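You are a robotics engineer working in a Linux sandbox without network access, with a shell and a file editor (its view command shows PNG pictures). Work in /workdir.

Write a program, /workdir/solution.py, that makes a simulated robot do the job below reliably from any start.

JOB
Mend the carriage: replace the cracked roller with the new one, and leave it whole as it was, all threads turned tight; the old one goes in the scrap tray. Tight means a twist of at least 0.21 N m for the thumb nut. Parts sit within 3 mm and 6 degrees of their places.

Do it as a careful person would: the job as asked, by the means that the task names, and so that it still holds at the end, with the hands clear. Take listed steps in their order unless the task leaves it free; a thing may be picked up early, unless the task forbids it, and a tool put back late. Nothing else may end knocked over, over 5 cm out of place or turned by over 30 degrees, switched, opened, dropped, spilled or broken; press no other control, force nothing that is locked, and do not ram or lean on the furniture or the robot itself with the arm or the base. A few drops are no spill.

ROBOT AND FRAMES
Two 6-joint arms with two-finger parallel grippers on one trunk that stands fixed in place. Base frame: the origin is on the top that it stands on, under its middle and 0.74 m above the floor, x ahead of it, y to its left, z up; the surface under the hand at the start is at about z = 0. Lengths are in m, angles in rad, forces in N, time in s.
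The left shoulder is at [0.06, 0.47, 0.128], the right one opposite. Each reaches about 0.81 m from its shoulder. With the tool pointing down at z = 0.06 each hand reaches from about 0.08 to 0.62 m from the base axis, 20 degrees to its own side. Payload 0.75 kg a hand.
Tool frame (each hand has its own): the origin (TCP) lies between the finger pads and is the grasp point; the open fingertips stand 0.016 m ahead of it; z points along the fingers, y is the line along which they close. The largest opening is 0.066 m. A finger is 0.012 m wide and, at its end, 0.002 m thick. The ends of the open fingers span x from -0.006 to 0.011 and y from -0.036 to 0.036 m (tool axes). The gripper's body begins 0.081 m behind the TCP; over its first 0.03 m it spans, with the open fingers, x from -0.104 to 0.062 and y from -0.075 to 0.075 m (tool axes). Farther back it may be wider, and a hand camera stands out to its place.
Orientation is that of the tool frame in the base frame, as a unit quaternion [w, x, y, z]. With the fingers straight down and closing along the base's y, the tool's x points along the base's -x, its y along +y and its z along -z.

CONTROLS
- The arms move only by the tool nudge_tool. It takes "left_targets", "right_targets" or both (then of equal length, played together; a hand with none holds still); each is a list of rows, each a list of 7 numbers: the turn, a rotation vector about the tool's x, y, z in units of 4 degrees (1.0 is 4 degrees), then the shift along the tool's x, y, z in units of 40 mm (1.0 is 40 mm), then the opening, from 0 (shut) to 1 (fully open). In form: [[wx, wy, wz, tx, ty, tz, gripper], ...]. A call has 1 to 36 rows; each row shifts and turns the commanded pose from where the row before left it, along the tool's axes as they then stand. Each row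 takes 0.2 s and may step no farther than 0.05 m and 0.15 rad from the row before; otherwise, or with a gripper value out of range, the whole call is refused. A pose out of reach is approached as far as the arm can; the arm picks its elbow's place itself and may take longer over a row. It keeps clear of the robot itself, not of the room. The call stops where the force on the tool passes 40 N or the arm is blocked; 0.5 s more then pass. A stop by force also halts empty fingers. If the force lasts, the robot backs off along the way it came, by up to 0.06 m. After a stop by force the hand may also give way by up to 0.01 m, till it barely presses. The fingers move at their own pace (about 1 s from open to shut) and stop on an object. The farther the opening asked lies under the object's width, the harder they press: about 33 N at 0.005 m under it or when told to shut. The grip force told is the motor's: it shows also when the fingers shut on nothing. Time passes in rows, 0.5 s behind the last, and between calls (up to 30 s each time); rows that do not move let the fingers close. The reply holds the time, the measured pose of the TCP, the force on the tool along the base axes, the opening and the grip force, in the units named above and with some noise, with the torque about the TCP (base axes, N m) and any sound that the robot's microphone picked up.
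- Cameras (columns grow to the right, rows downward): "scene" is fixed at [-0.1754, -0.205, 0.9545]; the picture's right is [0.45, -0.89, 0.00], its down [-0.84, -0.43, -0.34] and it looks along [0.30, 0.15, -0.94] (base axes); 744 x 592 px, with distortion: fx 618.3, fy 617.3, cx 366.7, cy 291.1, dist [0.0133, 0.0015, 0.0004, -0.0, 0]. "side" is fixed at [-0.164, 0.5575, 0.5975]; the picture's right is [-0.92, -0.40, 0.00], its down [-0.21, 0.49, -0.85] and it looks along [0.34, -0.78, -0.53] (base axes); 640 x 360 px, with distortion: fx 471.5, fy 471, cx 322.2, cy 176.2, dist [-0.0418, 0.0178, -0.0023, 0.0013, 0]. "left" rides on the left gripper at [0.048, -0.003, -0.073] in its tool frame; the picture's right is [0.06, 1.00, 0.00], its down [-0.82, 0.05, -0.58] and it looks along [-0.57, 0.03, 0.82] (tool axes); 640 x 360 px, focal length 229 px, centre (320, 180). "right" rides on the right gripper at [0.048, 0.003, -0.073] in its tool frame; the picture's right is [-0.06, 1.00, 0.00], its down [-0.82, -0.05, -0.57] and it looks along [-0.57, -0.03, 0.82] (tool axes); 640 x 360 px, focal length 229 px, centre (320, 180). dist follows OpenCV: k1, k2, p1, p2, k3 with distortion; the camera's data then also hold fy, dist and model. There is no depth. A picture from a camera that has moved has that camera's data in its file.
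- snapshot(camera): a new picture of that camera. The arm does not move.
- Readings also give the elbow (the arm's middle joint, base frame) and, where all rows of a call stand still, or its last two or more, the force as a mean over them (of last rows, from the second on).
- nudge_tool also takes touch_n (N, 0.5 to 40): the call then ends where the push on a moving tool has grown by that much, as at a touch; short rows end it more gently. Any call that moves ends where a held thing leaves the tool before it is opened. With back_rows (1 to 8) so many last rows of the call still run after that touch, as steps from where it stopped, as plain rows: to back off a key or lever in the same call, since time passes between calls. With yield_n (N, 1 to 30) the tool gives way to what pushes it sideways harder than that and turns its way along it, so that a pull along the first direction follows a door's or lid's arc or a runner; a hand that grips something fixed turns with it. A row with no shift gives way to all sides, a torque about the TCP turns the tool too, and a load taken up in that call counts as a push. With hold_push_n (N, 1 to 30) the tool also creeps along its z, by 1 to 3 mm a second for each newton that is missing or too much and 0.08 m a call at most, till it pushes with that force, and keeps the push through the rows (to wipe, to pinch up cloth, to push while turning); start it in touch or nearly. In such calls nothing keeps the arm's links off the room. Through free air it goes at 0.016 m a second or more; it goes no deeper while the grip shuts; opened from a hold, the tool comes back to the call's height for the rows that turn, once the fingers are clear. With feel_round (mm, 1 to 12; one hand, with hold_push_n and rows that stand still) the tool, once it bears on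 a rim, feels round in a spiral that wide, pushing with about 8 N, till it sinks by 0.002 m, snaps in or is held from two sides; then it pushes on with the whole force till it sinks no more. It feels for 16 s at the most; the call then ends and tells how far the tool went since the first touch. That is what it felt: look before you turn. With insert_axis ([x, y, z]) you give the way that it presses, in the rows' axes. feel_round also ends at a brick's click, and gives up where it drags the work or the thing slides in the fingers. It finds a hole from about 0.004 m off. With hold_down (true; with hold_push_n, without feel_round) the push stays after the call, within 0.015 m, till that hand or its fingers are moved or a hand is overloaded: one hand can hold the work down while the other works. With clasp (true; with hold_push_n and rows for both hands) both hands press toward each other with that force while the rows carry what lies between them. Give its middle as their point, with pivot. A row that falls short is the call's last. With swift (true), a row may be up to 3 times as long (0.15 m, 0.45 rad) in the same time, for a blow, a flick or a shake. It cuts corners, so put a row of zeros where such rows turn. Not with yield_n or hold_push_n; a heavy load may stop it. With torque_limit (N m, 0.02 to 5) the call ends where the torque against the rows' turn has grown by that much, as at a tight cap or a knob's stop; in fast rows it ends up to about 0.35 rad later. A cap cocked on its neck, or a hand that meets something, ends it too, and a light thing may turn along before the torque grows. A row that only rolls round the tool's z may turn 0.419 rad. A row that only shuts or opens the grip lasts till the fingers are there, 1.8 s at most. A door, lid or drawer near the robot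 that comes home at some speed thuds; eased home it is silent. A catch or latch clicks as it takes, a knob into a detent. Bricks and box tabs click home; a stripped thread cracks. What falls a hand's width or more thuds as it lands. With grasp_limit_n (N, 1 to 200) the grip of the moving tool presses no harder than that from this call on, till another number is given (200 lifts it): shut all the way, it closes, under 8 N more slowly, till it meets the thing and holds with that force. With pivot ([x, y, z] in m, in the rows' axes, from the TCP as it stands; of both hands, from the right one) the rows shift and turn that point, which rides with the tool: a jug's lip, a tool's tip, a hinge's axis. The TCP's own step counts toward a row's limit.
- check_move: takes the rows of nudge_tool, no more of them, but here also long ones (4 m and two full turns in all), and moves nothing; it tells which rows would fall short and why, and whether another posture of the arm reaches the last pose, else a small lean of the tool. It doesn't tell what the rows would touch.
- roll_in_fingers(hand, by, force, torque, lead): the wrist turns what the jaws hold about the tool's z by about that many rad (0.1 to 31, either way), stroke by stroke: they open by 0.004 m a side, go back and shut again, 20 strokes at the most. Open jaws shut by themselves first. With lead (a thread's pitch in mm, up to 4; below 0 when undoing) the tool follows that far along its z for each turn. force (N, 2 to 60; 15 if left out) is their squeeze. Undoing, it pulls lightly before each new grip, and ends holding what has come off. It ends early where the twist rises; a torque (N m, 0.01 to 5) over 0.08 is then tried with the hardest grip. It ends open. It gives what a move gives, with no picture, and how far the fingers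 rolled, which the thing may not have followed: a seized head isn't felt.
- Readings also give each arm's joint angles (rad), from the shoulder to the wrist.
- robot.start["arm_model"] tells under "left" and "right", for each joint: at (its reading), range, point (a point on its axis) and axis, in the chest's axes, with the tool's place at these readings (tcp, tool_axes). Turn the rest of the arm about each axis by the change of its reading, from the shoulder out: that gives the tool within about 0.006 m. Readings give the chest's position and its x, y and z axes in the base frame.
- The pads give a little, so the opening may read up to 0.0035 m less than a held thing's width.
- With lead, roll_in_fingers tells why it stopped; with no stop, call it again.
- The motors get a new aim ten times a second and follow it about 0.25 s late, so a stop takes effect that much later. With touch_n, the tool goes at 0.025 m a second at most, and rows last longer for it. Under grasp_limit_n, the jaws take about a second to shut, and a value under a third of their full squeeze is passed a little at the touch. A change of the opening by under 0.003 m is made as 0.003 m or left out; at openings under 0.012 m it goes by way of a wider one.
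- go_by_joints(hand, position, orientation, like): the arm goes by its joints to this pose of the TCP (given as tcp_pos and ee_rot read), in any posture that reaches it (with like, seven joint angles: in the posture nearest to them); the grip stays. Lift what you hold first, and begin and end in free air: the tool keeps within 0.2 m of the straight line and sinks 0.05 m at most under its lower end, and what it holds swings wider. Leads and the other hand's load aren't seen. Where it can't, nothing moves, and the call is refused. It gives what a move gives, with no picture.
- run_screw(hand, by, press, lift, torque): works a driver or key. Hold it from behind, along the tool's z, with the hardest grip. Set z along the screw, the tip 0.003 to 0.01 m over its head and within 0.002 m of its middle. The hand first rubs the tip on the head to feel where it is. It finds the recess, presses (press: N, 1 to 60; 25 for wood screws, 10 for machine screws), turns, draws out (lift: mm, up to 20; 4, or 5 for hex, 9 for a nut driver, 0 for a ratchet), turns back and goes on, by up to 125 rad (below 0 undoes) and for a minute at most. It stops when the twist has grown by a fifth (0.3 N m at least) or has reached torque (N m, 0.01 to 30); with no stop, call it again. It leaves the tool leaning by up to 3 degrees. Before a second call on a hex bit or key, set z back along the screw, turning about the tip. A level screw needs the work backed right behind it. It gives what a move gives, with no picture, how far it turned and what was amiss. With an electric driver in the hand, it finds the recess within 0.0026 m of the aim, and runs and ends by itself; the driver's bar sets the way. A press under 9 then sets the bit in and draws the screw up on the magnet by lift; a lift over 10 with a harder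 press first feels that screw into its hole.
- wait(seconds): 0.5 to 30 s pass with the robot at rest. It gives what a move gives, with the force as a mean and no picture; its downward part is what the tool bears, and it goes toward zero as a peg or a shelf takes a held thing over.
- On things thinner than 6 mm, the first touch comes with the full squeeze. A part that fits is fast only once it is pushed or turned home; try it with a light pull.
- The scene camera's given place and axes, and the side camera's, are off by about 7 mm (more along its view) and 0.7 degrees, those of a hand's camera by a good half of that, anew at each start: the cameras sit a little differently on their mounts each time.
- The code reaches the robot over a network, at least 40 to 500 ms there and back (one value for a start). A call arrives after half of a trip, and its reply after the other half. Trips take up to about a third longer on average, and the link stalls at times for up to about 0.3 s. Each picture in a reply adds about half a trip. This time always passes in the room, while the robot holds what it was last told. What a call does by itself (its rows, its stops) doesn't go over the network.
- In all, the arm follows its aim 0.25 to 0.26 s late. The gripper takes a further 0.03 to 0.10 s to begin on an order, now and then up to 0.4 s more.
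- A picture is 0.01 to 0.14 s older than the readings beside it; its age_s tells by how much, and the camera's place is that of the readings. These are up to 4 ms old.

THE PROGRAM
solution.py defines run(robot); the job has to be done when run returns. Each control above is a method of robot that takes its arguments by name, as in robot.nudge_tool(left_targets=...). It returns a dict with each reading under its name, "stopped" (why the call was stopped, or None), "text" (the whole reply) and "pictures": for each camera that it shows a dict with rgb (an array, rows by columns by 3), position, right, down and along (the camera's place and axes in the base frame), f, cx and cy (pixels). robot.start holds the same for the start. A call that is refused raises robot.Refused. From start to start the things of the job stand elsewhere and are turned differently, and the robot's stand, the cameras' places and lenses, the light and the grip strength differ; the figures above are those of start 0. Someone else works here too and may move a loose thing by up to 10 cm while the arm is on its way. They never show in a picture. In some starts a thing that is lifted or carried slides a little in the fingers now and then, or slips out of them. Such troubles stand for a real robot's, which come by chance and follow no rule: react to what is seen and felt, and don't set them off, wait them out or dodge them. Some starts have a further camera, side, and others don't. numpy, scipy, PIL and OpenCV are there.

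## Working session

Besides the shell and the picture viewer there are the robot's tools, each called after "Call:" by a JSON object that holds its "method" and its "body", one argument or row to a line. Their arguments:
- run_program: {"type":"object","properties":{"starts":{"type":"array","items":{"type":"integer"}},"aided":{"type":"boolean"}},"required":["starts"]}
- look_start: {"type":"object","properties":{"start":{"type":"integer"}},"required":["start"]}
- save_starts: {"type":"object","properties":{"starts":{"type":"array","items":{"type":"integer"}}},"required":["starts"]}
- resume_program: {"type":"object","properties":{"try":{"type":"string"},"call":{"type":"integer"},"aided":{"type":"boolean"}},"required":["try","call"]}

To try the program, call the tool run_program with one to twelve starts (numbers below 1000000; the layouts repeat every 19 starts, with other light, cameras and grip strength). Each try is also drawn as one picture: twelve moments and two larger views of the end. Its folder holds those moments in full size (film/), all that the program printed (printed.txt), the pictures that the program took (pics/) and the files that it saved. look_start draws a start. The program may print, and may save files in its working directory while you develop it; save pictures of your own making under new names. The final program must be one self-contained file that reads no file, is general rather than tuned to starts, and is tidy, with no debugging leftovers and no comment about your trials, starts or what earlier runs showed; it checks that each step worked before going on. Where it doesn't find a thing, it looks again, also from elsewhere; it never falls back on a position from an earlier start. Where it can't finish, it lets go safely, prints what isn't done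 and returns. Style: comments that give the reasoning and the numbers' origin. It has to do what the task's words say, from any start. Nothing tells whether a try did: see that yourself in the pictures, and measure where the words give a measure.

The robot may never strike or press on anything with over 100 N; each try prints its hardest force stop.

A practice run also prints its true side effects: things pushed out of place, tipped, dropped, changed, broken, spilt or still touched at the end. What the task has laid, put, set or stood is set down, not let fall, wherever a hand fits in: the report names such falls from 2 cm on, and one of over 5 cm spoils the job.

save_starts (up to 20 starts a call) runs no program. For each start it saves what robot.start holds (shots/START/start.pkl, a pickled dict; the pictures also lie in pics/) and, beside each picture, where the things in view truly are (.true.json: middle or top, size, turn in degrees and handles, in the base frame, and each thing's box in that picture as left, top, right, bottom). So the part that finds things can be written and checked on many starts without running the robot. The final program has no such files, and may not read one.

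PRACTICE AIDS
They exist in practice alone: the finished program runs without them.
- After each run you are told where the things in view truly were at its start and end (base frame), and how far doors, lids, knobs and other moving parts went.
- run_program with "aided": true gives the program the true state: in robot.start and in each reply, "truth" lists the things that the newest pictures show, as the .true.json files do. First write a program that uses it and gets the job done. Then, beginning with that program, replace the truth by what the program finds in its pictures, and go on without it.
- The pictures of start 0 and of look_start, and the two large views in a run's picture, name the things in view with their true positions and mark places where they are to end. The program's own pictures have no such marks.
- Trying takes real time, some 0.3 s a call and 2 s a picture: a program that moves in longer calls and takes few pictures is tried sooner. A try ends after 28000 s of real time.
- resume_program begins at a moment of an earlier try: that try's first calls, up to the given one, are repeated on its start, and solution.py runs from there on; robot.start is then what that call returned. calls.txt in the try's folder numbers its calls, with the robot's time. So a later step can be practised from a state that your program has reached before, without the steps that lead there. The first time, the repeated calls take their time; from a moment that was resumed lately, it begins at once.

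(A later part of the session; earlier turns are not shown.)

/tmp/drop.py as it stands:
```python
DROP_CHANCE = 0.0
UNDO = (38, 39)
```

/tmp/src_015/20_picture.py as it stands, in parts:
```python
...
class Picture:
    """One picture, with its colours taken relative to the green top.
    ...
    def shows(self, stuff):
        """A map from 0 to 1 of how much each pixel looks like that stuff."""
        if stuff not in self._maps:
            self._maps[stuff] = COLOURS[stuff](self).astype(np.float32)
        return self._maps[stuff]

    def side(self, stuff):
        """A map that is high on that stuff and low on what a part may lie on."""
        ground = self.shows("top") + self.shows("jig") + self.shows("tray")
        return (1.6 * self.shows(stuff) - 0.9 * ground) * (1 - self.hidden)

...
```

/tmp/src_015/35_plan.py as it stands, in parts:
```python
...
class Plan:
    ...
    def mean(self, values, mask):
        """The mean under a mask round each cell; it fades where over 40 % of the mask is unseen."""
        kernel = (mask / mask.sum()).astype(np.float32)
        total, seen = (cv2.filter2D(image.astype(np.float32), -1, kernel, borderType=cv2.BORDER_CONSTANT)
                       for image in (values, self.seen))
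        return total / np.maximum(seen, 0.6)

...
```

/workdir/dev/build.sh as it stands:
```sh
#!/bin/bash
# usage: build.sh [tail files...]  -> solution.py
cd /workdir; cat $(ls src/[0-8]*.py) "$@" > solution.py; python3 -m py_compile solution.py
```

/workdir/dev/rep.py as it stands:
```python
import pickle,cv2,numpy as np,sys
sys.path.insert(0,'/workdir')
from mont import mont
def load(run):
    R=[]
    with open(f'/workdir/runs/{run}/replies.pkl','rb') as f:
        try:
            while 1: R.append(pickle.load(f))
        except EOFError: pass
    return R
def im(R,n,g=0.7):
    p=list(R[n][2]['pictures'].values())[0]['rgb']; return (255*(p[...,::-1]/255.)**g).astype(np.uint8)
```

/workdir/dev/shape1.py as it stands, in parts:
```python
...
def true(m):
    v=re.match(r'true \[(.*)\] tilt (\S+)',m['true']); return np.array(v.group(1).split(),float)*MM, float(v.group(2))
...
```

View /workdir/view/a.png

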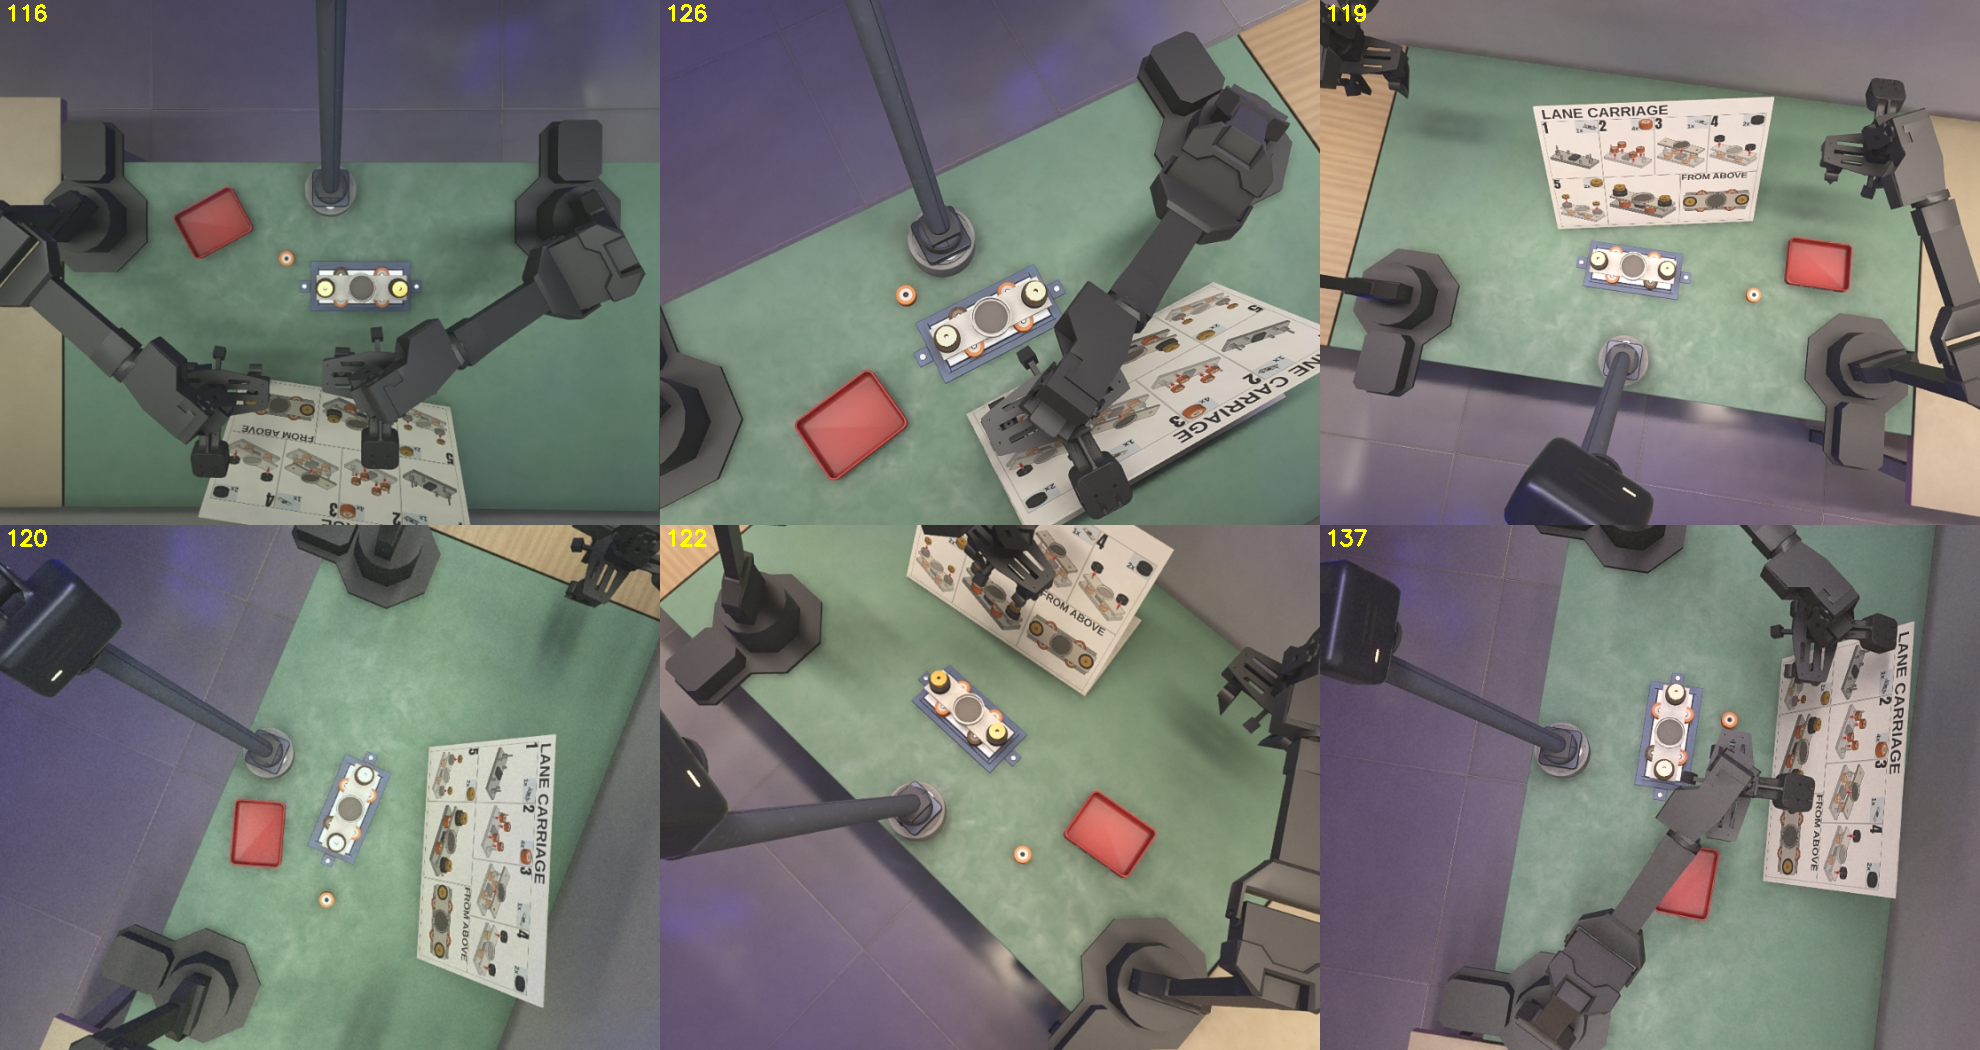

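```bash
cd /workdir; cat > /tmp/c.py <<'EOF'
import sys,pickle,json,glob
src=''.join(open(f).read() for f in sorted(glob.glob('/workdir/src/[0-8]*.py'))); exec(src)
np.set_printoptions(suppress=True,precision=2,linewidth=200)
tiles=[]
for n in list(range(100,140)):
    st=pickle.load(open(f'/workdir/shots/{n}/start.pkl','rb')); p=Picture(st['pictures']['scene'])
    T=json.load(open(f'/workdir/shots/{n}/pics/000_scene.true.json'))['things']
    out=f'{n}'
    for key,sel in (('roller',lambda t:t['name']=='roller' and t['centre'][2]<0.015),('nut',lambda t:'nut' in t['name'])):
        R=[t for t in T if sel(t)]
        if not R: continue
        l,t_,r,b=R[0]['box']; red=p.red[t_:b,l:r].ravel(); blue=p.blue[t_:b,l:r].ravel(); k=np.argsort(-(red-blue))[:len(red)//4]
        out+=f'  {key} {np.median(red[k]):.2f} {np.median(blue[k]):.2f} o {p.shows("orange")[t_:b,l:r].mean():.2f} br {p.shows("brass")[t_:b,l:r].mean():.2f}'
    print(out)
EOF
python3 /tmp/c.py
```

```text
100  roller 0.56 -0.29 o 0.38 br 0.11  nut 0.38 -0.68 o 0.00 br 0.85
101  roller 0.58 -0.29 o 0.44 br 0.09  nut 0.35 -0.58 o 0.00 br 0.90
102  roller 0.57 -0.24 o 0.42 br 0.04  nut 0.37 -0.73 o 0.00 br 0.88
103  roller 0.55 -0.24 o 0.43 br 0.06  nut 0.40 -0.68 o 0.00 br 0.82
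104  roller 0.56 -0.30 o 0.36 br 0.11  nut 0.31 -0.59 o 0.00 br 0.85
105  roller 0.63 -0.40 o 0.48 br 0.08  nut 0.40 -0.67 o 0.00 br 0.80
106  roller 0.64 -0.41 o 0.50 br 0.09  nut 0.41 -0.62 o 0.00 br 0.84
107  roller 0.54 -0.21 o 0.37 br 0.04  nut 0.38 -0.66 o 0.00 br 0.78
108  roller 0.61 -0.30 o 0.48 br 0.07  nut 0.24 -0.06 o 0.00 br 0.17
109  roller 0.65 -0.33 o 0.47 br 0.07  nut 0.41 -0.67 o 0.00 br 0.82
110  roller 0.50 -0.15 o 0.31 br 0.02  nut 0.39 -0.65 o 0.00 br 0.85
111  roller 0.54 -0.26 o 0.37 br 0.09  nut 0.28 -0.42 o 0.00 br 0.85
112  roller 0.54 -0.28 o 0.31 br 0.14  nut 0.29 -0.52 o 0.00 br 0.88
113  roller 0.52 -0.22 o 0.37 br 0.08  nut 0.39 -0.65 o 0.00 br 0.86
114  roller 0.48 -0.24 o 0.24 br 0.10  nut 0.20 -0.37 o 0.00 br 0.87
115  roller 0.57 -0.31 o 0.40 br 0.10  nut 0.25 -0.05 o 0.00 br 0.09
116  roller 0.52 -0.20 o 0.38 br 0.07  nut 0.28 -0.37 o 0.00 br 0.93
117  roller 0.56 -0.23 o 0.43 br 0.03  nut 0.37 -0.72 o 0.00 br 0.83
118  roller 0.57 -0.30 o 0.41 br 0.09  nut 0.20 -0.16 o 0.00 br 0.64
119  roller 0.40 -0.20 o 0.03 br 0.27  nut 0.20 -0.03 o 0.00 br 0.07
120  roller 0.40 -0.16 o 0.04 br 0.19  nut 0.21 0.05 o 0.00 br 0.01
121  roller 0.51 -0.20 o 0.34 br 0.07  nut 0.19 -0.19 o 0.00 br 0.78
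122  roller 0.42 -0.15 o 0.09 br 0.10  nut 0.33 -0.48 o 0.00 br 0.82
123  roller 0.55 -0.28 o 0.34 br 0.08  nut 0.39 -0.67 o 0.00 br 0.83
124  roller 0.59 -0.35 o 0.43 br 0.11  nut 0.35 -0.60 o 0.00 br 0.85
125  roller 0.58 -0.33 o 0.42 br 0.11  nut 0.30 -0.47 o 0.00 br 0.84
126  roller 0.52 -0.26 o 0.34 br 0.10  nut 0.27 -0.08 o 0.00 br 0.19
127  roller 0.62 -0.34 o 0.44 br 0.12  nut 0.34 -0.59 o 0.00 br 0.86
128  roller 0.59 -0.26 o 0.47 br 0.07  nut 0.33 -0.62 o 0.00 br 0.89
129  roller 0.54 -0.20 o 0.39 br 0.03  nut 0.41 -0.62 o 0.00 br 0.76
130  roller 0.48 -0.25 o 0.24 br 0.10  nut 0.34 -0.66 o 0.00 br 0.82
131  roller 0.46 -0.20 o 0.19 br 0.12  nut 0.24 -0.35 o 0.00 br 0.86
132  roller 0.52 -0.20 o 0.38 br 0.05  nut 0.39 -0.65 o 0.00 br 0.88
133  roller 0.52 -0.29 o 0.31 br 0.08  nut 0.28 -0.58 o 0.00 br 0.86
134  roller 0.63 -0.37 o 0.47 br 0.07  nut 0.40 -0.68 o 0.00 br 0.81
135  roller 0.57 -0.26 o 0.40 br 0.05  nut 0.40 -0.65 o 0.00 br 0.86
136  roller 0.52 -0.21 o 0.35 br 0.06  nut 0.18 -0.20 o 0.00 br 0.75
137  roller 0.54 -0.24 o 0.38 br 0.07  nut 0.28 -0.06 o 0.00 br 0.10
138  roller 0.56 -0.31 o 0.39 br 0.11  nut 0.35 -0.62 o 0.00 br 0.83
139  roller 0.51 -0.27 o 0.27 br 0.16  nut 0.24 -0.36 o 0.00 br 0.86
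```

```bash
cd /workdir; printf 'DROP_CHANCE = 0.0\nUNDO = ()\n' > /tmp/drop.py; dev/build.sh dev/devtools.py /tmp/drop.py; tail -3 solution.py
```

```text
    print(f"{result} call {spy.n} sim {spy.last['t']} real {time.time() - t0:.0f} cpu {time.process_time():.0f}")
DROP_CHANCE = 0.0
UNDO = ()
```

Call:
{"method": "run_program", "body": {
  "starts": [39,55,107,108,112,116,119,120,122,126,131,137],
  "aided": true
}}

```text
start 39: the program ran to its end; ended at 957 s after 591 calls; force stops 0; side effects: none; picture: runs/018_start39/film.png
truly, at the start (base frame, m): roller middle [0.166, 0.1, 0.026], turned -90.0 degrees; roller middle [0.214, 0.1, 0.026], turned -90.0 degrees; roller middle [0.252, -0.097, 0.008], turned -123.0 degrees; roller middle [0.214, 0.02, 0.026], turned -90.0 degrees; cup deck middle [0.19, 0.06, 0.044], turned -90.0 degrees; rubber buffer middle [0.19, 0.13, 0.05], turned -90.0 degrees; rubber buffer middle [0.19, -0.01, 0.05], turned -90.0 degrees; thumb nut middle [0.19, 0.13, 0.065], turned -90.0 degrees; thumb nut middle [0.19, -0.01, 0.065], turned -90.0 degrees; cracked roller middle [0.166, 0.02, 0.026], turned -90.0 degrees; w scrap top [0.288, -0.245, 0.004], turned -67.0 degrees; leaflet middle [0.46, 0.122, 0.133], turned -74.0 degrees; scrap tray middle [0.288, -0.245, 0.013], turned -67.0 degrees; carriage chassis middle [0.19, 0.06, 0.035], turned -90.0 degrees
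truly, at the end (base frame, m): roller middle [0.167, 0.1, 0.026], turned -91.0 degrees; roller middle [0.214, 0.099, 0.026], turned -91.0 degrees; roller middle [0.166, 0.02, 0.026], turned -124.0 degrees; roller middle [0.214, 0.02, 0.026], turned -91.0 degrees; cup deck middle [0.191, 0.06, 0.044], turned -91.0 degrees; rubber buffer middle [0.191, 0.13, 0.05], turned -90.0 degrees; rubber buffer middle [0.189, -0.01, 0.05], turned -90.0 degrees; thumb nut middle [0.19, 0.13, 0.065], turned 92.0 degrees; thumb nut middle [0.19, -0.01, 0.065], turned 8.0 degrees; cracked roller middle [0.291, -0.25, 0.012], turned -150.0 degrees; w scrap top [0.288, -0.245, 0.004], turned -67.0 degrees; scrap tray middle [0.288, -0.245, 0.013], turned -67.0 degrees; green measure body middle [0.28, -0.725, 0.048], turned -102.0 degrees; leaflet middle [0.46, 0.122, 0.133], turned -74.0 degrees; short sight glass middle [0.155, -0.76, 0.018], turned 90.0 degrees; carriage chassis middle [0.19, 0.06, 0.035], turned -90.0 degrees
DONE call 591 sim 957.3 real 1654 cpu 34

start 55: the program ran to its end; ended at 918 s after 593 calls; force stops 0; side effects: none; picture: runs/018_start55/film.png
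truly, at the start (base frame, m): roller middle [0.116, 0.0, 0.026], turned -90.0 degrees; roller middle [0.164, 0.0, 0.026], turned -90.0 degrees; roller middle [0.112, -0.251, 0.008], turned -39.0 degrees; roller middle [0.164, -0.08, 0.026], turned -90.0 degrees; cup deck middle [0.14, -0.04, 0.044], turned -90.0 degrees; rubber buffer middle [0.14, 0.03, 0.05], turned -90.0 degrees; rubber buffer middle [0.14, -0.11, 0.05], turned -90.0 degrees; thumb nut middle [0.14, 0.03, 0.065], turned -90.0 degrees; thumb nut middle [0.14, -0.11, 0.065], turned -90.0 degrees; cracked roller middle [0.116, -0.08, 0.026], turned -90.0 degrees; w scrap top [0.243, -0.29, 0.004], turned -113.0 degrees; scrap tray middle [0.243, -0.29, 0.013], turned -113.0 degrees; carriage chassis middle [0.14, -0.04, 0.035], turned -90.0 degrees; leaflet middle [0.417, 0.077, 0.133], turned -85.0 degrees
truly, at the end (base frame, m): roller middle [0.117, 0.0, 0.026], turned -89.0 degrees; roller middle [0.164, 0.0, 0.026], turned -90.0 degrees; roller middle [0.116, -0.08, 0.026], turned -68.0 degrees; roller middle [0.164, -0.08, 0.026], turned -89.0 degrees; cup deck middle [0.14, -0.04, 0.044], turned -90.0 degrees; rubber buffer middle [0.141, 0.03, 0.05], turned -93.0 degrees; rubber buffer middle [0.14, -0.11, 0.05], turned -90.0 degrees; thumb nut middle [0.14, 0.03, 0.065], turned 99.0 degrees; thumb nut middle [0.14, -0.11, 0.065], turned 86.0 degrees; cracked roller middle [0.245, -0.291, 0.012], turned -28.0 degrees; w scrap top [0.243, -0.29, 0.004], turned -113.0 degrees; scrap tray middle [0.243, -0.29, 0.013], turned -113.0 degrees; leaflet middle [0.417, 0.077, 0.133], turned -85.0 degrees; carriage chassis middle [0.14, -0.04, 0.035], turned -90.0 degrees; green measure body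 middle [0.23, -0.825, 0.048], turned -102.0 degrees
DONE call 593 sim 918.5 real 1657 cpu 34

start 107: the program ran to its end; ended at 1170 s after 608 calls; force stops 0; side effects: none; picture: runs/018_start107/film.png
truly, at the start (base frame, m): roller middle [0.116, 0.05, 0.026], turned -90.0 degrees; roller middle [0.164, 0.05, 0.026], turned -90.0 degrees; roller middle [0.047, -0.084, 0.008], turned 75.0 degrees; roller middle [0.164, -0.03, 0.026], turned -90.0 degrees; cup deck middle [0.14, 0.01, 0.044], turned -90.0 degrees; rubber buffer middle [0.14, 0.08, 0.05], turned -90.0 degrees; rubber buffer middle [0.14, -0.06, 0.05], turned -90.0 degrees; thumb nut middle [0.14, 0.08, 0.065], turned -90.0 degrees; thumb nut middle [0.14, -0.06, 0.065], turned -90.0 degrees; cracked roller middle [0.116, -0.03, 0.026], turned -90.0 degrees; w scrap top [0.181, -0.231, 0.004], turned -80.0 degrees; leaflet middle [0.337, 0.128, 0.133], turned -90.0 degrees; carriage chassis middle [0.14, 0.01, 0.035], turned -90.0 degrees; scrap tray middle [0.181, -0.231, 0.013], turned -80.0 degrees
truly, at the end (base frame, m): roller middle [0.116, 0.05, 0.026], turned -90.0 degrees; roller middle [0.164, 0.05, 0.026], turned -90.0 degrees; roller middle [0.115, -0.03, 0.026], turned -83.0 degrees; roller middle [0.164, -0.03, 0.026], turned -89.0 degrees; cup deck middle [0.14, 0.009, 0.044], turned -90.0 degrees; rubber buffer middle [0.14, 0.08, 0.05], turned -71.0 degrees; rubber buffer middle [0.139, -0.06, 0.05], turned -88.0 degrees; thumb nut middle [0.14, 0.08, 0.065], turned 64.0 degrees; thumb nut middle [0.14, -0.06, 0.065], turned -146.0 degrees; cracked roller middle [0.183, -0.226, 0.012], turned -165.0 degrees; w scrap top [0.181, -0.231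, 0.004], turned -80.0 degrees; scrap tray middle [0.181, -0.231, 0.013], turned -80.0 degrees; leaflet middle [0.337, 0.128, 0.133], turned -90.0 degrees
DONE call 608 sim 1169.8 real 1961 cpu 45

start 108: the program ran to its end; ended at 903 s after 533 calls; force stops 0; side effects: none; picture: runs/018_start108/film.png
truly, at the start (base frame, m): roller middle [0.166, 0.1, 0.026], turned -90.0 degrees; roller middle [0.214, 0.1, 0.026], turned -90.0 degrees; roller middle [0.316, 0.182, 0.008], turned -26.0 degrees; roller middle [0.214, 0.02, 0.026], turned -90.0 degrees; cup deck middle [0.19, 0.06, 0.044], turned -90.0 degrees; rubber buffer middle [0.19, 0.13, 0.05], turned -90.0 degrees; rubber buffer middle [0.19, -0.01, 0.05], turned -90.0 degrees; thumb nut middle [0.19, 0.13, 0.065], turned -90.0 degrees; thumb nut middle [0.19, -0.01, 0.065], turned -90.0 degrees; cracked roller middle [0.166, 0.02, 0.026], turned -90.0 degrees; w scrap top [0.224, -0.18, 0.004], turned 0.0 degrees; scrap tray middle [0.224, -0.18, 0.013], turned 0.0 degrees; leaflet middle [0.516, 0.062, 0.133], turned -88.0 degrees; carriage chassis middle [0.19, 0.06, 0.035], turned -90.0 degrees
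truly, at the end (base frame, m): roller middle [0.167, 0.1, 0.026], turned -89.0 degrees; roller middle [0.215, 0.1, 0.026], turned -90.0 degrees; roller middle [0.166, 0.02, 0.026], turned -16.0 degrees; roller middle [0.214, 0.02, 0.026], turned -91.0 degrees; cup deck middle [0.189, 0.059, 0.044], turned -90.0 degrees; rubber buffer middle [0.19, 0.129, 0.05], turned -91.0 degrees; rubber buffer middle [0.189, -0.009, 0.05], turned -75.0 degrees; thumb nut middle [0.19, 0.13, 0.065], turned 69.0 degrees; thumb nut middle [0.19, -0.01, 0.065], turned 89.0 degrees; cracked roller middle [0.224, -0.178, 0.012], turned -89.0 degrees; w scrap top [0.224, -0.18, 0.004], turned 0.0 degrees; scrap tray middle [0.224, -0.18, 0.013], turned 0.0 degrees; green measure body middle [0.28, -0.725, 0.048], turned -102.0 degrees; carriage chassis middle [0.19, 0.06, 0.035], turned -90.0 degrees; red measure body middle [0.28, -0.815, 0.042], turned -82.0 degrees
DONE call 533 sim 903.2 real 1577 cpu 34

start 112: the program ran to its end; ended at 958 s after 601 calls; force stops 0; side effects: none; picture: runs/018_start112/film.png
truly, at the start (base frame, m): roller middle [0.116, 0.0, 0.026], turned -90.0 degrees; roller middle [0.164, 0.0, 0.026], turned -90.0 degrees; roller middle [0.111, -0.251, 0.008], turned -39.0 degrees; roller middle [0.164, -0.08, 0.026], turned -90.0 degrees; cup deck middle [0.14, -0.04, 0.044], turned -90.0 degrees; rubber buffer middle [0.14, 0.03, 0.05], turned -90.0 degrees; rubber buffer middle [0.14, -0.11, 0.05], turned -90.0 degrees; thumb nut middle [0.14, 0.03, 0.065], turned -90.0 degrees; thumb nut middle [0.14, -0.11, 0.065], turned -90.0 degrees; cracked roller middle [0.116, -0.08, 0.026], turned -90.0 degrees; w scrap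 top [0.243, -0.29, 0.004], turned -113.0 degrees; scrap tray middle [0.243, -0.29, 0.013], turned -113.0 degrees; leaflet middle [0.417, 0.077, 0.133], turned -85.0 degrees; carriage chassis middle [0.14, -0.04, 0.035], turned -90.0 degrees
truly, at the end (base frame, m): roller middle [0.116, 0.0, 0.026], turned -89.0 degrees; roller middle [0.165, 0.0, 0.026], turned -88.0 degrees; roller middle [0.116, -0.08, 0.026], turned -39.0 degrees; roller middle [0.164, -0.08, 0.026], turned -88.0 degrees; cup deck middle [0.14, -0.041, 0.044], turned -90.0 degrees; rubber buffer middle [0.14, 0.03, 0.05], turned -90.0 degrees; rubber buffer middle [0.139, -0.11, 0.05], turned -92.0 degrees; thumb nut middle [0.14, 0.03, 0.065], turned 4.0 degrees; thumb nut middle [0.14, -0.11, 0.065], turned 60.0 degrees; cracked roller middle [0.247, -0.289, 0.012], turned -29.0 degrees; w scrap top [0.243, -0.29, 0.004], turned -113.0 degrees; scrap tray middle [0.243, -0.29, 0.013], turned -113.0 degrees; leaflet middle [0.417, 0.077, 0.133], turned -85.0 degrees; carriage chassis middle [0.14, -0.04, 0.035], turned -90.0 degrees
DONE call 601 sim 958.1 real 1727 cpu 36

start 116: the program ran to its end; ended at 1063 s after 604 calls; force stops 0; side effects: none; picture: runs/018_start116/film.png
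truly, at the start (base frame, m): roller middle [0.166, 0.1, 0.026], turned -90.0 degrees; roller middle [0.214, 0.1, 0.026], turned -90.0 degrees; roller middle [0.134, -0.087, 0.008], turned -109.0 degrees; roller middle [0.214, 0.02, 0.026], turned -90.0 degrees; cup deck middle [0.19, 0.06, 0.044], turned -90.0 degrees; rubber buffer middle [0.19, 0.13, 0.05], turned -90.0 degrees; rubber buffer middle [0.19, -0.01, 0.05], turned -90.0 degrees; thumb nut middle [0.19, 0.13, 0.065], turned -90.0 degrees; thumb nut middle [0.19, -0.01, 0.065], turned -90.0 degrees; cracked roller middle [0.166, 0.02, 0.026], turned -90.0 degrees; w scrap top [0.064, -0.232, 0.004], turned -61.0 degrees; carriage chassis middle [0.19, 0.06, 0.035], turned -90.0 degrees; leaflet middle [0.496, 0.018, 0.133], turned -98.0 degrees; scrap tray middle [0.064, -0.232, 0.013], turned -61.0 degrees
truly, at the end (base frame, m): roller middle [0.166, 0.1, 0.026], turned -88.0 degrees; roller middle [0.214, 0.1, 0.026], turned -89.0 degrees; roller middle [0.166, 0.021, 0.026], turned -20.0 degrees; roller middle [0.214, 0.02, 0.026], turned -89.0 degrees; cup deck middle [0.191, 0.06, 0.044], turned -90.0 degrees; rubber buffer middle [0.19, 0.129, 0.05], turned -88.0 degrees; rubber buffer middle [0.19, -0.01, 0.05], turned -89.0 degrees; thumb nut middle [0.19, 0.13, 0.065], turned -5.0 degrees; thumb nut middle [0.19, -0.01, 0.065], turned 1.0 degrees; cracked roller middle [0.063, -0.234, 0.012], turned -135.0 degrees; w scrap top [0.064, -0.232, 0.004], turned -61.0 degrees; scrap tray middle [0.064, -0.232, 0.013], turned -61.0 degrees; green measure body middle [0.28, -0.725, 0.048], turned -102.0 degrees; short sight glass middle [0.155, -0.76, 0.018], turned 90.0 degrees; carriage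 chassis middle [0.19, 0.06, 0.035], turned -90.0 degrees
DONE call 604 sim 1062.9 real 1810 cpu 34

start 119: the program ran to its end; ended at 1107 s after 652 calls; force stops 0; side effects: none; picture: runs/018_start119/film.png
truly, at the start (base frame, m): roller middle [0.166, 0.05, 0.026], turned -90.0 degrees; roller middle [0.214, 0.05, 0.026], turned -90.0 degrees; roller middle [0.173, -0.246, 0.008], turned -166.0 degrees; roller middle [0.214, -0.03, 0.026], turned -90.0 degrees; cup deck middle [0.19, 0.01, 0.044], turned -90.0 degrees; rubber buffer middle [0.19, 0.08, 0.05], turned -90.0 degrees; rubber buffer middle [0.19, -0.06, 0.05], turned -90.0 degrees; thumb nut middle [0.19, 0.08, 0.065], turned -90.0 degrees; thumb nut middle [0.19, -0.06, 0.065], turned -90.0 degrees; cracked roller middle [0.166, -0.03, 0.026], turned -90.0 degrees; w scrap top [0.256, -0.372, 0.004], turned -90.0 degrees; scrap tray middle [0.256, -0.372, 0.013], turned -90.0 degrees; leaflet middle [0.389, -0.004, 0.133], turned -79.0 degrees
truly, at the end (base frame, m): roller middle [0.166, 0.05, 0.026], turned -92.0 degrees; roller middle [0.215, 0.05, 0.026], turned -91.0 degrees; roller middle [0.166, -0.03, 0.026], turned -167.0 degrees; roller middle [0.214, -0.03, 0.026], turned -91.0 degrees; cup deck middle [0.19, 0.009, 0.044], turned -90.0 degrees; rubber buffer middle [0.191, 0.08, 0.05], turned -105.0 degrees; rubber buffer middle [0.19, -0.06, 0.05], turned 162.0 degrees; thumb nut middle [0.19, 0.08, 0.065], turned 88.0 degrees; thumb nut middle [0.19, -0.06, 0.065], turned -64.0 degrees; cracked roller middle [0.26, -0.372, 0.012], turned -165.0 degrees; w scrap top [0.256, -0.372, 0.004], turned -90.0 degrees; scrap tray middle [0.256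, -0.372, 0.013], turned -90.0 degrees
DONE call 652 sim 1107.2 real 1889 cpu 51

start 120: the program ran to its end; ended at 962 s after 536 calls; force stops 0; side effects: none; picture: runs/018_start120/film.png
truly, at the start (base frame, m): roller middle [0.166, 0.0, 0.026], turned -90.0 degrees; roller middle [0.214, 0.0, 0.026], turned -90.0 degrees; roller middle [0.217, -0.223, 0.008], turned 40.0 degrees; roller middle [0.214, -0.08, 0.026], turned -90.0 degrees; cup deck middle [0.19, -0.04, 0.044], turned -90.0 degrees; rubber buffer middle [0.19, 0.03, 0.05], turned -90.0 degrees; rubber buffer middle [0.19, -0.11, 0.05], turned -90.0 degrees; thumb nut middle [0.19, 0.03, 0.065], turned -90.0 degrees; thumb nut middle [0.19, -0.11, 0.065], turned -90.0 degrees; cracked roller middle [0.166, -0.08, 0.026], turned -90.0 degrees; w scrap top [0.041, -0.154, 0.004], turned -72.0 degrees
truly, at the end (base frame, m): roller middle [0.166, 0.0, 0.026], turned -90.0 degrees; roller middle [0.214, 0.0, 0.026], turned -90.0 degrees; roller middle [0.166, -0.08, 0.026], turned 40.0 degrees; roller middle [0.214, -0.08, 0.026], turned -90.0 degrees; cup deck middle [0.19, -0.041, 0.044], turned -90.0 degrees; rubber buffer middle [0.19, 0.03, 0.05], turned -89.0 degrees; rubber buffer middle [0.189, -0.11, 0.05], turned -60.0 degrees; thumb nut middle [0.19, 0.03, 0.065], turned 87.0 degrees; thumb nut middle [0.19, -0.11, 0.065], turned 19.0 degrees; cracked roller middle [0.042, -0.156, 0.012], turned -148.0 degrees; w scrap top [0.041, -0.154, 0.004], turned -72.0 degrees; scrap tray middle [0.041, -0.154, 0.013], turned -72.0 degrees; carriage chassis middle [0.19, -0.04, 0.035], turned -90.0 degrees
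DONE call 536 sim 962.4 real 1629 cpu 45

start 122: the program ran to its end; ended at 1032 s after 569 calls; force stops 0; side effects: none; picture: runs/018_start122/film.png
truly, at the start (base frame, m): roller middle [0.166, 0.1, 0.026], turned -90.0 degrees; roller middle [0.214, 0.1, 0.026], turned -90.0 degrees; roller middle [0.073, -0.182, 0.008], turned -26.0 degrees; roller middle [0.214, 0.02, 0.026], turned -90.0 degrees; cup deck middle [0.19, 0.06, 0.044], turned -90.0 degrees; rubber buffer middle [0.19, 0.13, 0.05], turned -90.0 degrees; rubber buffer middle [0.19, -0.01, 0.05], turned -90.0 degrees; thumb nut middle [0.19, 0.13, 0.065], turned -90.0 degrees; thumb nut middle [0.19, -0.01, 0.065], turned -90.0 degrees; cracked roller middle [0.166, 0.02, 0.026], turned -90.0 degrees; w scrap top [0.203, -0.267, 0.004], turned -82.0 degrees; leaflet middle [0.436, 0.154, 0.133], turned -83.0 degrees; carriage chassis middle [0.19, 0.06, 0.035], turned -90.0 degrees; scrap tray middle [0.203, -0.267, 0.013], turned -82.0 degrees
truly, at the end (base frame, m): roller middle [0.166, 0.1, 0.026], turned -90.0 degrees; roller middle [0.214, 0.1, 0.026], turned -90.0 degrees; roller middle [0.166, 0.02, 0.026], turned -27.0 degrees; roller middle [0.213, 0.02, 0.026], turned -90.0 degrees; cup deck middle [0.19, 0.061, 0.044], turned -91.0 degrees; rubber buffer middle [0.189, 0.13, 0.05], turned -90.0 degrees; rubber buffer middle [0.189, -0.011, 0.05], turned -91.0 degrees; thumb nut middle [0.19, 0.13, 0.065], turned 93.0 degrees; thumb nut middle [0.19, -0.01, 0.065], turned 85.0 degrees; cracked roller middle [0.203, -0.265, 0.012], turned -164.0 degrees; w scrap top [0.203, -0.267, 0.004], turned -82.0 degrees; scrap tray middle [0.203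, -0.267, 0.013], turned -82.0 degrees; leaflet middle [0.436, 0.154, 0.133], turned -83.0 degrees; carriage chassis middle [0.19, 0.06, 0.035], turned -90.0 degrees
DONE call 569 sim 1032.0 real 1785 cpu 33

start 126: the program ran to its end; ended at 934 s after 593 calls; force stops 0; side effects: none; picture: runs/018_start126/film.png
truly, at the start (base frame, m): roller middle [0.116, 0.05, 0.026], turned -90.0 degrees; roller middle [0.164, 0.05, 0.026], turned -90.0 degrees; roller middle [0.047, -0.084, 0.008], turned 75.0 degrees; roller middle [0.164, -0.03, 0.026], turned -90.0 degrees; cup deck middle [0.14, 0.01, 0.044], turned -90.0 degrees; rubber buffer middle [0.14, 0.08, 0.05], turned -90.0 degrees; rubber buffer middle [0.14, -0.06, 0.05], turned -90.0 degrees; thumb nut middle [0.14, 0.08, 0.065], turned -90.0 degrees; thumb nut middle [0.14, -0.06, 0.065], turned -90.0 degrees; cracked roller middle [0.116, -0.03, 0.026], turned -90.0 degrees; w scrap top [0.181, -0.231, 0.004], turned -80.0 degrees; leaflet middle [0.337, 0.128, 0.133], turned -90.0 degrees; carriage chassis middle [0.14, 0.01, 0.035], turned -90.0 degrees; scrap tray middle [0.181, -0.231, 0.013], turned -80.0 degrees
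truly, at the end (base frame, m): roller middle [0.117, 0.05, 0.026], turned -90.0 degrees; roller middle [0.165, 0.05, 0.026], turned -90.0 degrees; roller middle [0.116, -0.03, 0.026], turned -136.0 degrees; roller middle [0.164, -0.03, 0.026], turned -90.0 degrees; cup deck middle [0.14, 0.01, 0.044], turned -91.0 degrees; rubber buffer middle [0.141, 0.08, 0.05], turned -89.0 degrees; rubber buffer middle [0.139, -0.06, 0.05], turned -76.0 degrees; thumb nut middle [0.14, 0.08, 0.065], turned 156.0 degrees; thumb nut middle [0.14, -0.06, 0.065], turned -100.0 degrees; cracked roller middle [0.181, -0.231, 0.012], turned -150.0 degrees; w scrap top [0.181, -0.231, 0.004], turned -80.0 degrees; scrap tray middle [0.181, -0.231, 0.013], turned -80.0 degrees; leaflet middle [0.337, 0.128, 0.133], turned -90.0 degrees
DONE call 593 sim 934.4 real 1689 cpu 38

start 131: the program ran to its end; ended at 1196 s after 619 calls; force stops 0; side effects: none; picture: runs/018_start131/film.png
truly, at the start (base frame, m): roller middle [0.116, 0.0, 0.026], turned -90.0 degrees; roller middle [0.164, 0.0, 0.026], turned -90.0 degrees; roller middle [0.112, -0.251, 0.008], turned -39.0 degrees; roller middle [0.164, -0.08, 0.026], turned -90.0 degrees; cup deck middle [0.14, -0.04, 0.044], turned -90.0 degrees; rubber buffer middle [0.14, 0.03, 0.05], turned -90.0 degrees; rubber buffer middle [0.14, -0.11, 0.05], turned -90.0 degrees; thumb nut middle [0.14, 0.03, 0.065], turned -90.0 degrees; thumb nut middle [0.14, -0.11, 0.065], turned -90.0 degrees; cracked roller middle [0.116, -0.08, 0.026], turned -90.0 degrees; w scrap top [0.243, -0.29, 0.004], turned -113.0 degrees; scrap tray middle [0.243, -0.29, 0.013], turned -113.0 degrees; leaflet middle [0.417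, 0.077, 0.133], turned -85.0 degrees
truly, at the end (base frame, m): roller middle [0.117, 0.0, 0.026], turned -91.0 degrees; roller middle [0.164, -0.001, 0.026], turned -89.0 degrees; roller middle [0.116, -0.081, 0.026], turned -42.0 degrees; roller middle [0.164, -0.081, 0.026], turned -90.0 degrees; cup deck middle [0.14, -0.041, 0.044], turned -91.0 degrees; rubber buffer middle [0.14, 0.029, 0.05], turned -93.0 degrees; rubber buffer middle [0.139, -0.111, 0.05], turned -90.0 degrees; thumb nut middle [0.14, 0.03, 0.065], turned -82.0 degrees; thumb nut middle [0.14, -0.11, 0.065], turned 95.0 degrees; cracked roller middle [0.248, -0.289, 0.012], turned -29.0 degrees; w scrap top [0.243, -0.29, 0.004], turned -113.0 degrees; scrap tray middle [0.243, -0.29, 0.013], turned -113.0 degrees; leaflet middle [0.417, 0.077, 0.133], turned -85.0 degrees; carriage chassis middle [0.14, -0.04, 0.035], turned -90.0 degrees; green measure body middle [0.23, -0.825, 0.048], turned -102.0 degrees
DONE call 619 sim 1195.9 real 1993 cpu 39

start 137: the program ran to its end; ended at 915 s after 509 calls; force stops 0; side effects: none; picture: runs/018_start137/film.png
truly, at the start (base frame, m): roller middle [0.166, 0.1, 0.026], turned -90.0 degrees; roller middle [0.214, 0.1, 0.026], turned -90.0 degrees; roller middle [0.297, 0.106, 0.008], turned -116.0 degrees; roller middle [0.214, 0.02, 0.026], turned -90.0 degrees; cup deck middle [0.19, 0.06, 0.044], turned -90.0 degrees; rubber buffer middle [0.19, 0.13, 0.05], turned -90.0 degrees; rubber buffer middle [0.19, -0.01, 0.05], turned -90.0 degrees; thumb nut middle [0.19, 0.13, 0.065], turned -90.0 degrees; thumb nut middle [0.19, -0.01, 0.065], turned -90.0 degrees; cracked roller middle [0.166,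 0.02, 0.026], turned -90.0 degrees; w scrap top [0.261, -0.201, 0.004], turned -92.0 degrees; leaflet middle [0.486, 0.034, 0.133], turned -87.0 degrees; carriage chassis middle [0.19, 0.06, 0.035], turned -90.0 degrees; scrap tray middle [0.261, -0.201, 0.013], turned -92.0 degrees
truly, at the end (base frame, m): roller middle [0.166, 0.1, 0.026], turned -90.0 degrees; roller middle [0.215, 0.1, 0.026], turned -89.0 degrees; roller middle [0.166, 0.02, 0.026], turned -54.0 degrees; roller middle [0.214, 0.02, 0.026], turned -87.0 degrees; cup deck middle [0.19, 0.061, 0.044], turned -90.0 degrees; rubber buffer middle [0.191, 0.13, 0.05], turned -90.0 degrees; rubber buffer middle [0.19, -0.009, 0.05], turned -103.0 degrees; thumb nut middle [0.19, 0.13, 0.065], turned 56.0 degrees; thumb nut middle [0.19, -0.01, 0.065], turned 105.0 degrees; cracked roller middle [0.26, -0.198, 0.012], turned -165.0 degrees; w scrap top [0.261, -0.201, 0.004], turned -92.0 degrees; scrap tray middle [0.261, -0.201, 0.013], turned -92.0 degrees; green measure body middle [0.28, -0.725, 0.048], turned -102.0 degrees; short sight glass middle [0.155, -0.76, 0.018], turned 90.0 degrees; carriage chassis middle [0.19, 0.06, 0.035], turned -90.0 degrees
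DONE call 509 sim 914.6 real 1576 cpu 32
```

```bash
cd /workdir; python3 dev/tries.py 'runs/018_*/log.txt' xxx; python3 dev/tries2.py 'runs/018_*/log.txt' | cut -c1-170; grep -H "trying again\|NOT LYING\|bare False\|  ! \|SEARCH" runs/018_*/log.txt | sed 's/runs.018_//; s/.log.txt//' | grep -v "torque_limit" | cut -c1-200; grep -H "twists" runs/018_*/log.txt | sed 's/runs.018_//; s/.log.txt//; s/true.*//' | cut -c1-150
```

```text
buffer first tries 23 ok 13 all 36 ok 22
roller first tries 11 ok 7 all 19 ok 11
deck first tries 11 ok 11 all 11 ok 11
nut first tries 23 ok 22 all 26 ok 25
buffer 36
  aim in -1.0..: n   1 ok   0   side of fails [0.1] land [-3.2]
  aim in -0.5..: n   5 ok   2   side of fails [ 0.8 -0.5 -0.4] land [-1.4  0.4 -1.2]
  aim in +0.0..: n   8 ok   4   side of fails [ 0.7 -0.4 -0.2  0.2] land [-0.5 -0.1 -1.3 -2.5]
  aim in +0.5..: n   6 ok   5   side of fails [1.1] land [-2.2]
  aim in +1.0..: n  10 ok   6   side of fails [-1.2  0.3  0.1  0.4] land [-0.5  1.8 -3.   0.3]
  aim in +1.5..: n   5 ok   4   side of fails [-0.1] land [3.]
  aim in +2.0..: n   1 ok   1   side of fails [] land []
roller 19
  aim in -0.5..: n   1 ok   0   side of fails [-0.6] land [-2.7]
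  aim in +0.0..: n   3 ok   2   side of fails [-0.2] land [-0.6]
  aim in +0.5..: n   5 ok   1   side of fails [ 0.3  0.2  0.3 -0.2] land [-1.1 -0.6 -0.2 -1.1]
  aim in +1.0..: n   4 ok   3   side of fails [0.4] land [-0.2]
  aim in +1.5..: n   5 ok   4   side of fails [2.2] land [2.2]
  aim in +2.0..: n   1 ok   1   side of fails [] land []
deck 11
  aim in -0.5..: n   2 ok   2   side of fails [] land []
  aim in +0.0..: n   1 ok   1   side of fails [] land []
  aim in +0.5..: n   5 ok   5   side of fails [] land []
  aim in +1.0..: n   2 ok   2   side of fails [] land []
  aim in +1.5..: n   1 ok   1   side of fails [] land []
nut 26
  aim in -1.0..: n   2 ok   0   side of fails [-0.4 -0.3] land [-1.1 -2.4]
  aim in -0.5..: n   5 ok   3   side of fails [ 1.7 -0.2] land [-2.6 -1.6]
  aim in +0.0..: n   4 ok   4   side of fails [] land []
  aim in +0.5..: n   6 ok   5   side of fails [-0.4] land [-1.3]
  aim in +1.0..: n   8 ok   8   side of fails [] land []
  aim in +1.5..: n   1 ok   1   side of fails [] land []
start107:[276 564s]    ! nudge_tool {} -> None {'right hand out of reach, approached as far as the arm can': "row 2 (row 2: the arm would meet the robot's body; short by 0.002 m and 0.087 rad)"}
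start107:the right arm was stopped: right hand out of reach, approached as far as the arm can; trying again
start107:[515 993s]    ! nudge_tool {} -> stopped in row 12 (left hand): the held thing left the tool; the commanded pose is now the measured one {}
start107:the left thumb nut slipped out of the fingers; trying again
start107:[517 997s] SEARCH left thumb nut
start108:the new roller is not where it was; trying again
start108:[245 450s] SEARCH new roller
start119:[17 46s] SEARCH new roller
start119:[97 195s]    ! nudge_tool {} -> stopped in row 11 (right hand): the held thing left the tool; the commanded pose is now the measured one {}
start119:the right thumb nut slipped out of the fingers; trying again
start119:[99 199s] SEARCH right thumb nut
start119:[122 246s] SEARCH right thumb nut
start119:[140 289s] SEARCH right thumb nut
start119:[452 793s]    ! nudge_tool {} -> stopped in row 5 (right hand): the held thing left the tool; the commanded pose is now the measured one {}
start119:the right thumb nut slipped out of the fingers; trying again
start119:[454 797s] SEARCH right thumb nut
start120:[17 46s] SEARCH new roller
start120:the right hand found no grip on the right buffer; trying again
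start120:[347 627s] SEARCH right buffer
start131:[77 186s]    ! nudge_tool {} -> stopped in row 6 (right hand): the held thing left the tool; the commanded pose is now the measured one {}
start131:the right thumb nut slipped out of the fingers; trying again
start131:[79 190s] SEARCH right thumb nut
start131:[309 627s]    ! nudge_tool {} -> stopped in row 8 (left hand): the held thing left the tool; the commanded pose is now the measured one {}
start131:the deck slipped out of the fingers; trying again
start131:[311 631s] SEARCH deck
start107:[503 965s]   twists [0.14 0.23 0.16 0.2  0.25 0.3  0.21 0.28 0.34 0.29 0.26 0.19 0.18 0.32 0.39] 
start107:[605 1160s]   twists [0.24 0.17 0.22 0.34 0.46] 
start108:[453 760s]   twists [0.14 0.11 0.16 0.21 0.09 0.35 0.5 ] 
start108:[530 896s]   twists [0.2  0.29 0.37 0.51] 
start112:[480 778s]   twists [0.11 0.22 0.23 0.23 0.24 0.21 0.53] 
start112:[598 950s]   twists [0.15 0.21 0.22 0.27 0.17 0.1  0.47] 
start116:[524 908s]   twists [0.28 0.22 0.18 0.15 0.29 0.43] 
start116:[601 1056s]   twists [0.39] 
start119:[546 940s]   twists [0.12 0.15 0.19 0.21 0.29 0.1  0.2  0.14 0.16 0.33 0.18 0.18 0.31 0.25 0.23 0.12 0.28 0.39] 
start119:[649 1100s]   twists [0.34 0.09 0.21 0.16 0.26 0.21 0.47] 
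start120:[450 811s]   twists [0.43] 
start120:[533 954s]   twists [0.17 0.17 0.23 0.22 0.36 0.29 0.4 ] 
start122:[483 870s]   twists [0.25 0.06 0.21 0.28 0.31 0.37 0.22 0.18 0.52] 
start122:[566 1024s]   twists [0.2  0.2  0.21 0.15 0.41] 
start126:[509 786s]   twists [0.09 0.11 0.07 0.13 0.13 0.2  0.19 0.22 0.22 0.26 0.22 0.24 0.26 0.25 0.26 0.24 0.11 0.29 0.24 0.35] 
start126:[590 926s]   twists [0.21 0.14 0.3  0.44] 
start131:[493 969s]   twists [0.16 0.15 0.29 0.42] 
start131:[616 1187s]   twists [0.37 0.18 0.23 0.28 0.44] 
start137:[427 763s]   twists [0.39] 
start137:[506 907s]   twists [0.39] 
start39:[511 815s]   twists [0.09 0.24 0.38] 
start39:[588 950s]   twists [0.25 0.17 0.14 0.17 0.37 0.51] 
start55:[474 746s]   twists [0.34 0.27 0.32 0.17 0.18 0.24 0.34 0.49] 
start55:[590 910s]   twists [0.05 0.13 0.22 0.22 0.17 0.1  0.21 0.11 0.12 0.13 0.11 0.28 0.26 0.53] 
```

```bash
cd /workdir; cat dev/tight.py; cat > dev/tight2.py <<'EOF'
import pickle,sys,numpy as np,re,glob
def load(run):
    R=[]
    with open(f'/workdir/runs/{run}/replies.pkl','rb') as f:
        try:
            while True:
                n,kw,r=pickle.load(f); r.pop('pictures',None); R.append((n,kw,r))
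        except EOFError: pass
    return R
for run in sys.argv[1:]:
    R=load(run); ends=[(int(m[1]),len(m[2].split())) for m in re.finditer(r'\[(\d+) \d+s\]   twists \[(.*?)\]',open(f'/workdir/runs/{run}/log.txt').read())]
    for e,k in ends:
        out=[]
        for i in range(e-k-9,e+1):
            n,kw,r=R[i]; side=[s for s in('left','right') if s+'_targets' in kw]
            if not side: continue
            s=side[0]; rows=np.array(kw[s+'_targets'])
            if rows[0,6]>0 and i<e: continue
            nuts=sorted([t for t in r.get('truth',[]) if 'nut' in t['name']],key=lambda t:np.linalg.norm(np.array(t['centre'])-r[s+'_tcp_pos']))
            out.append(f"{rows[:,2].sum()*4:.0f}:{r[s+'_torque'][2]:.2f}/{np.degrees(r[s+'_joint angles'][6]):.0f}/{nuts[0]['yaw']:.0f}/{r[s+'_opening']*1000:.1f}" if nuts else '?')
        print(run,s,' '.join(out)); print()
EOF
python3 dev/tight2.py 018_start126 018_start107 018_start119 018_start137
```

```text
import sys; sys.path.insert(0,'/workdir/dev')
from rep import *
for run in sys.argv[1:]:
    R=load(run); deck=[t for t in R[0][2]['truth'] if t['name']=='cup deck'][0]['centre']
    for n,(name,kw,r) in enumerate(R):
        if 'torque_limit' in kw and r['stopped']:
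            side='left' if 'left_targets' in kw else 'right'; out=[]
            for m in range(n,min(n+32,len(R))):
                name,k,r=R[m]
                if name!='nudge_tool' or side+'_targets' not in k: continue
                rows=np.array(k[side+'_targets'])
                if rows[-1,6]>0: 
                    if out[-1]!='|': out.append('|')
                    if out.count('|')>1: break
                    continue
                nut=[t for t in r['truth'] if t['name']=='thumb nut' and (t['centre'][1]>deck[1])==(side=='left')]
                out.append(f"{np.degrees(r[side+'_joint angles'][6]):.0f}/{nut[0]['yaw'] if nut else 0:.0f}/{r[side+'_torque'][2]:.2f}")
            print(run[4:],side,' '.join(out))
018_start126 right -0:0.02/-13/-66/26.7 3:0.09/-10/-69/26.7 3:0.11/-7/-71/26.7 3:0.07/-5/-74/26.7 3:0.13/-2/-77/26.7 3:0.13/1/-80/26.7 3:0.20/4/-82/26.7 3:0.19/7/-85/26.7 3:0.22/9/-88/26.7 3:0.22/12/-91/26.7 3:0.26/15/-92/27.1 3:0.22/18/-92/27.1 3:0.24/21/-95/27.1 3:0.26/24/-97/27.1 3:0.25/27/-98/27.1 3:0.26/30/-98/27.1 3:0.24/33/-99/26.7 3:0.11/35/-99/26.4 3:0.29/38/-99/26.4 3:0.24/41/-99/26.1 3:0.35/43/-100/26.1 -0:0.01/44/-100/41.3

018_start126 left 0:0.04/126/18/27.1 275:-0.11/-114/157/26.7 -0:0.04/-11/157/26.7 3:0.21/-13/157/26.7 3:0.14/-17/157/26.4 3:0.30/-19/157/26.4 3:0.44/-22/157/26.1 -0:0.03/-23/156/41.3

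018_start107 right 0:-0.02/-12/-124/26.9 3:0.14/-10/-126/26.9 3:0.23/-8/-128/26.9 3:0.16/-4/-131/26.9 3:0.20/-2/-134/26.9 3:0.25/1/-137/26.9 3:0.30/4/-140/26.9 3:0.21/6/-142/26.9 3:0.28/9/-143/26.9 3:0.34/12/-144/26.9 3:0.29/15/-144/26.9 3:0.26/18/-145/26.9 3:0.19/21/-145/26.5 3:0.18/24/-145/26.5 3:0.32/26/-145/26.5 3:0.39/29/-146/26.5 -0:0.04/30/-147/41.3

018_start107 left 0:-0.02/126/-101/26.9 275:-0.32/-82/65/26.5 0:-0.05/-11/65/26.9 3:0.24/-13/64/26.9 3:0.17/-16/64/26.5 3:0.22/-19/64/26.5 3:0.34/-22/64/26.5 3:0.46/-24/64/26.5 -0:0.01/-25/64/41.3

018_start119 right 0:-0.06/-157/134/26.9 275:-0.15/14/-34/26.9 -0:0.04/-19/-33/26.9 3:0.12/-16/-36/26.9 3:0.15/-14/-38/26.9 3:0.19/-11/-41/26.9 3:0.21/-8/-44/26.9 3:0.29/-6/-46/26.9 3:0.10/-2/-49/26.9 3:0.20/1/-52/26.9 3:0.14/3/-55/26.9 3:0.16/6/-56/26.9 3:0.33/9/-57/27.0 3:0.18/12/-60/26.9 3:0.18/14/-63/26.9 3:0.31/18/-63/26.9 3:0.25/21/-64/26.8 3:0.23/23/-64/26.7 3:0.12/26/-64/26.4 3:0.28/29/-64/26.2 3:0.39/31/-64/26.2 -0:0.03/32/-64/41.2

018_start119 left 0:0.03/-21/90/26.9 3:0.34/-23/90/27.0 3:0.09/-27/90/26.8 3:0.21/-29/90/26.7 3:0.16/-32/90/26.5 3:0.26/-35/90/26.4 3:0.21/-37/90/26.3 3:0.47/-40/89/26.4 -0:0.00/-41/88/41.4

018_start137 right 275:-0.10/42/106/26.1 -0:-0.06/-17/106/26.4 3:0.39/-16/105/26.4 -0:0.00/-15/105/41.4

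018_start137 left 0:0.06/114/-73/27.0 275:-0.24/-119/57/25.8 -0:-0.02/-23/56/27.0 3:0.39/-25/56/27.0 -0:0.03/-25/56/42.0
```

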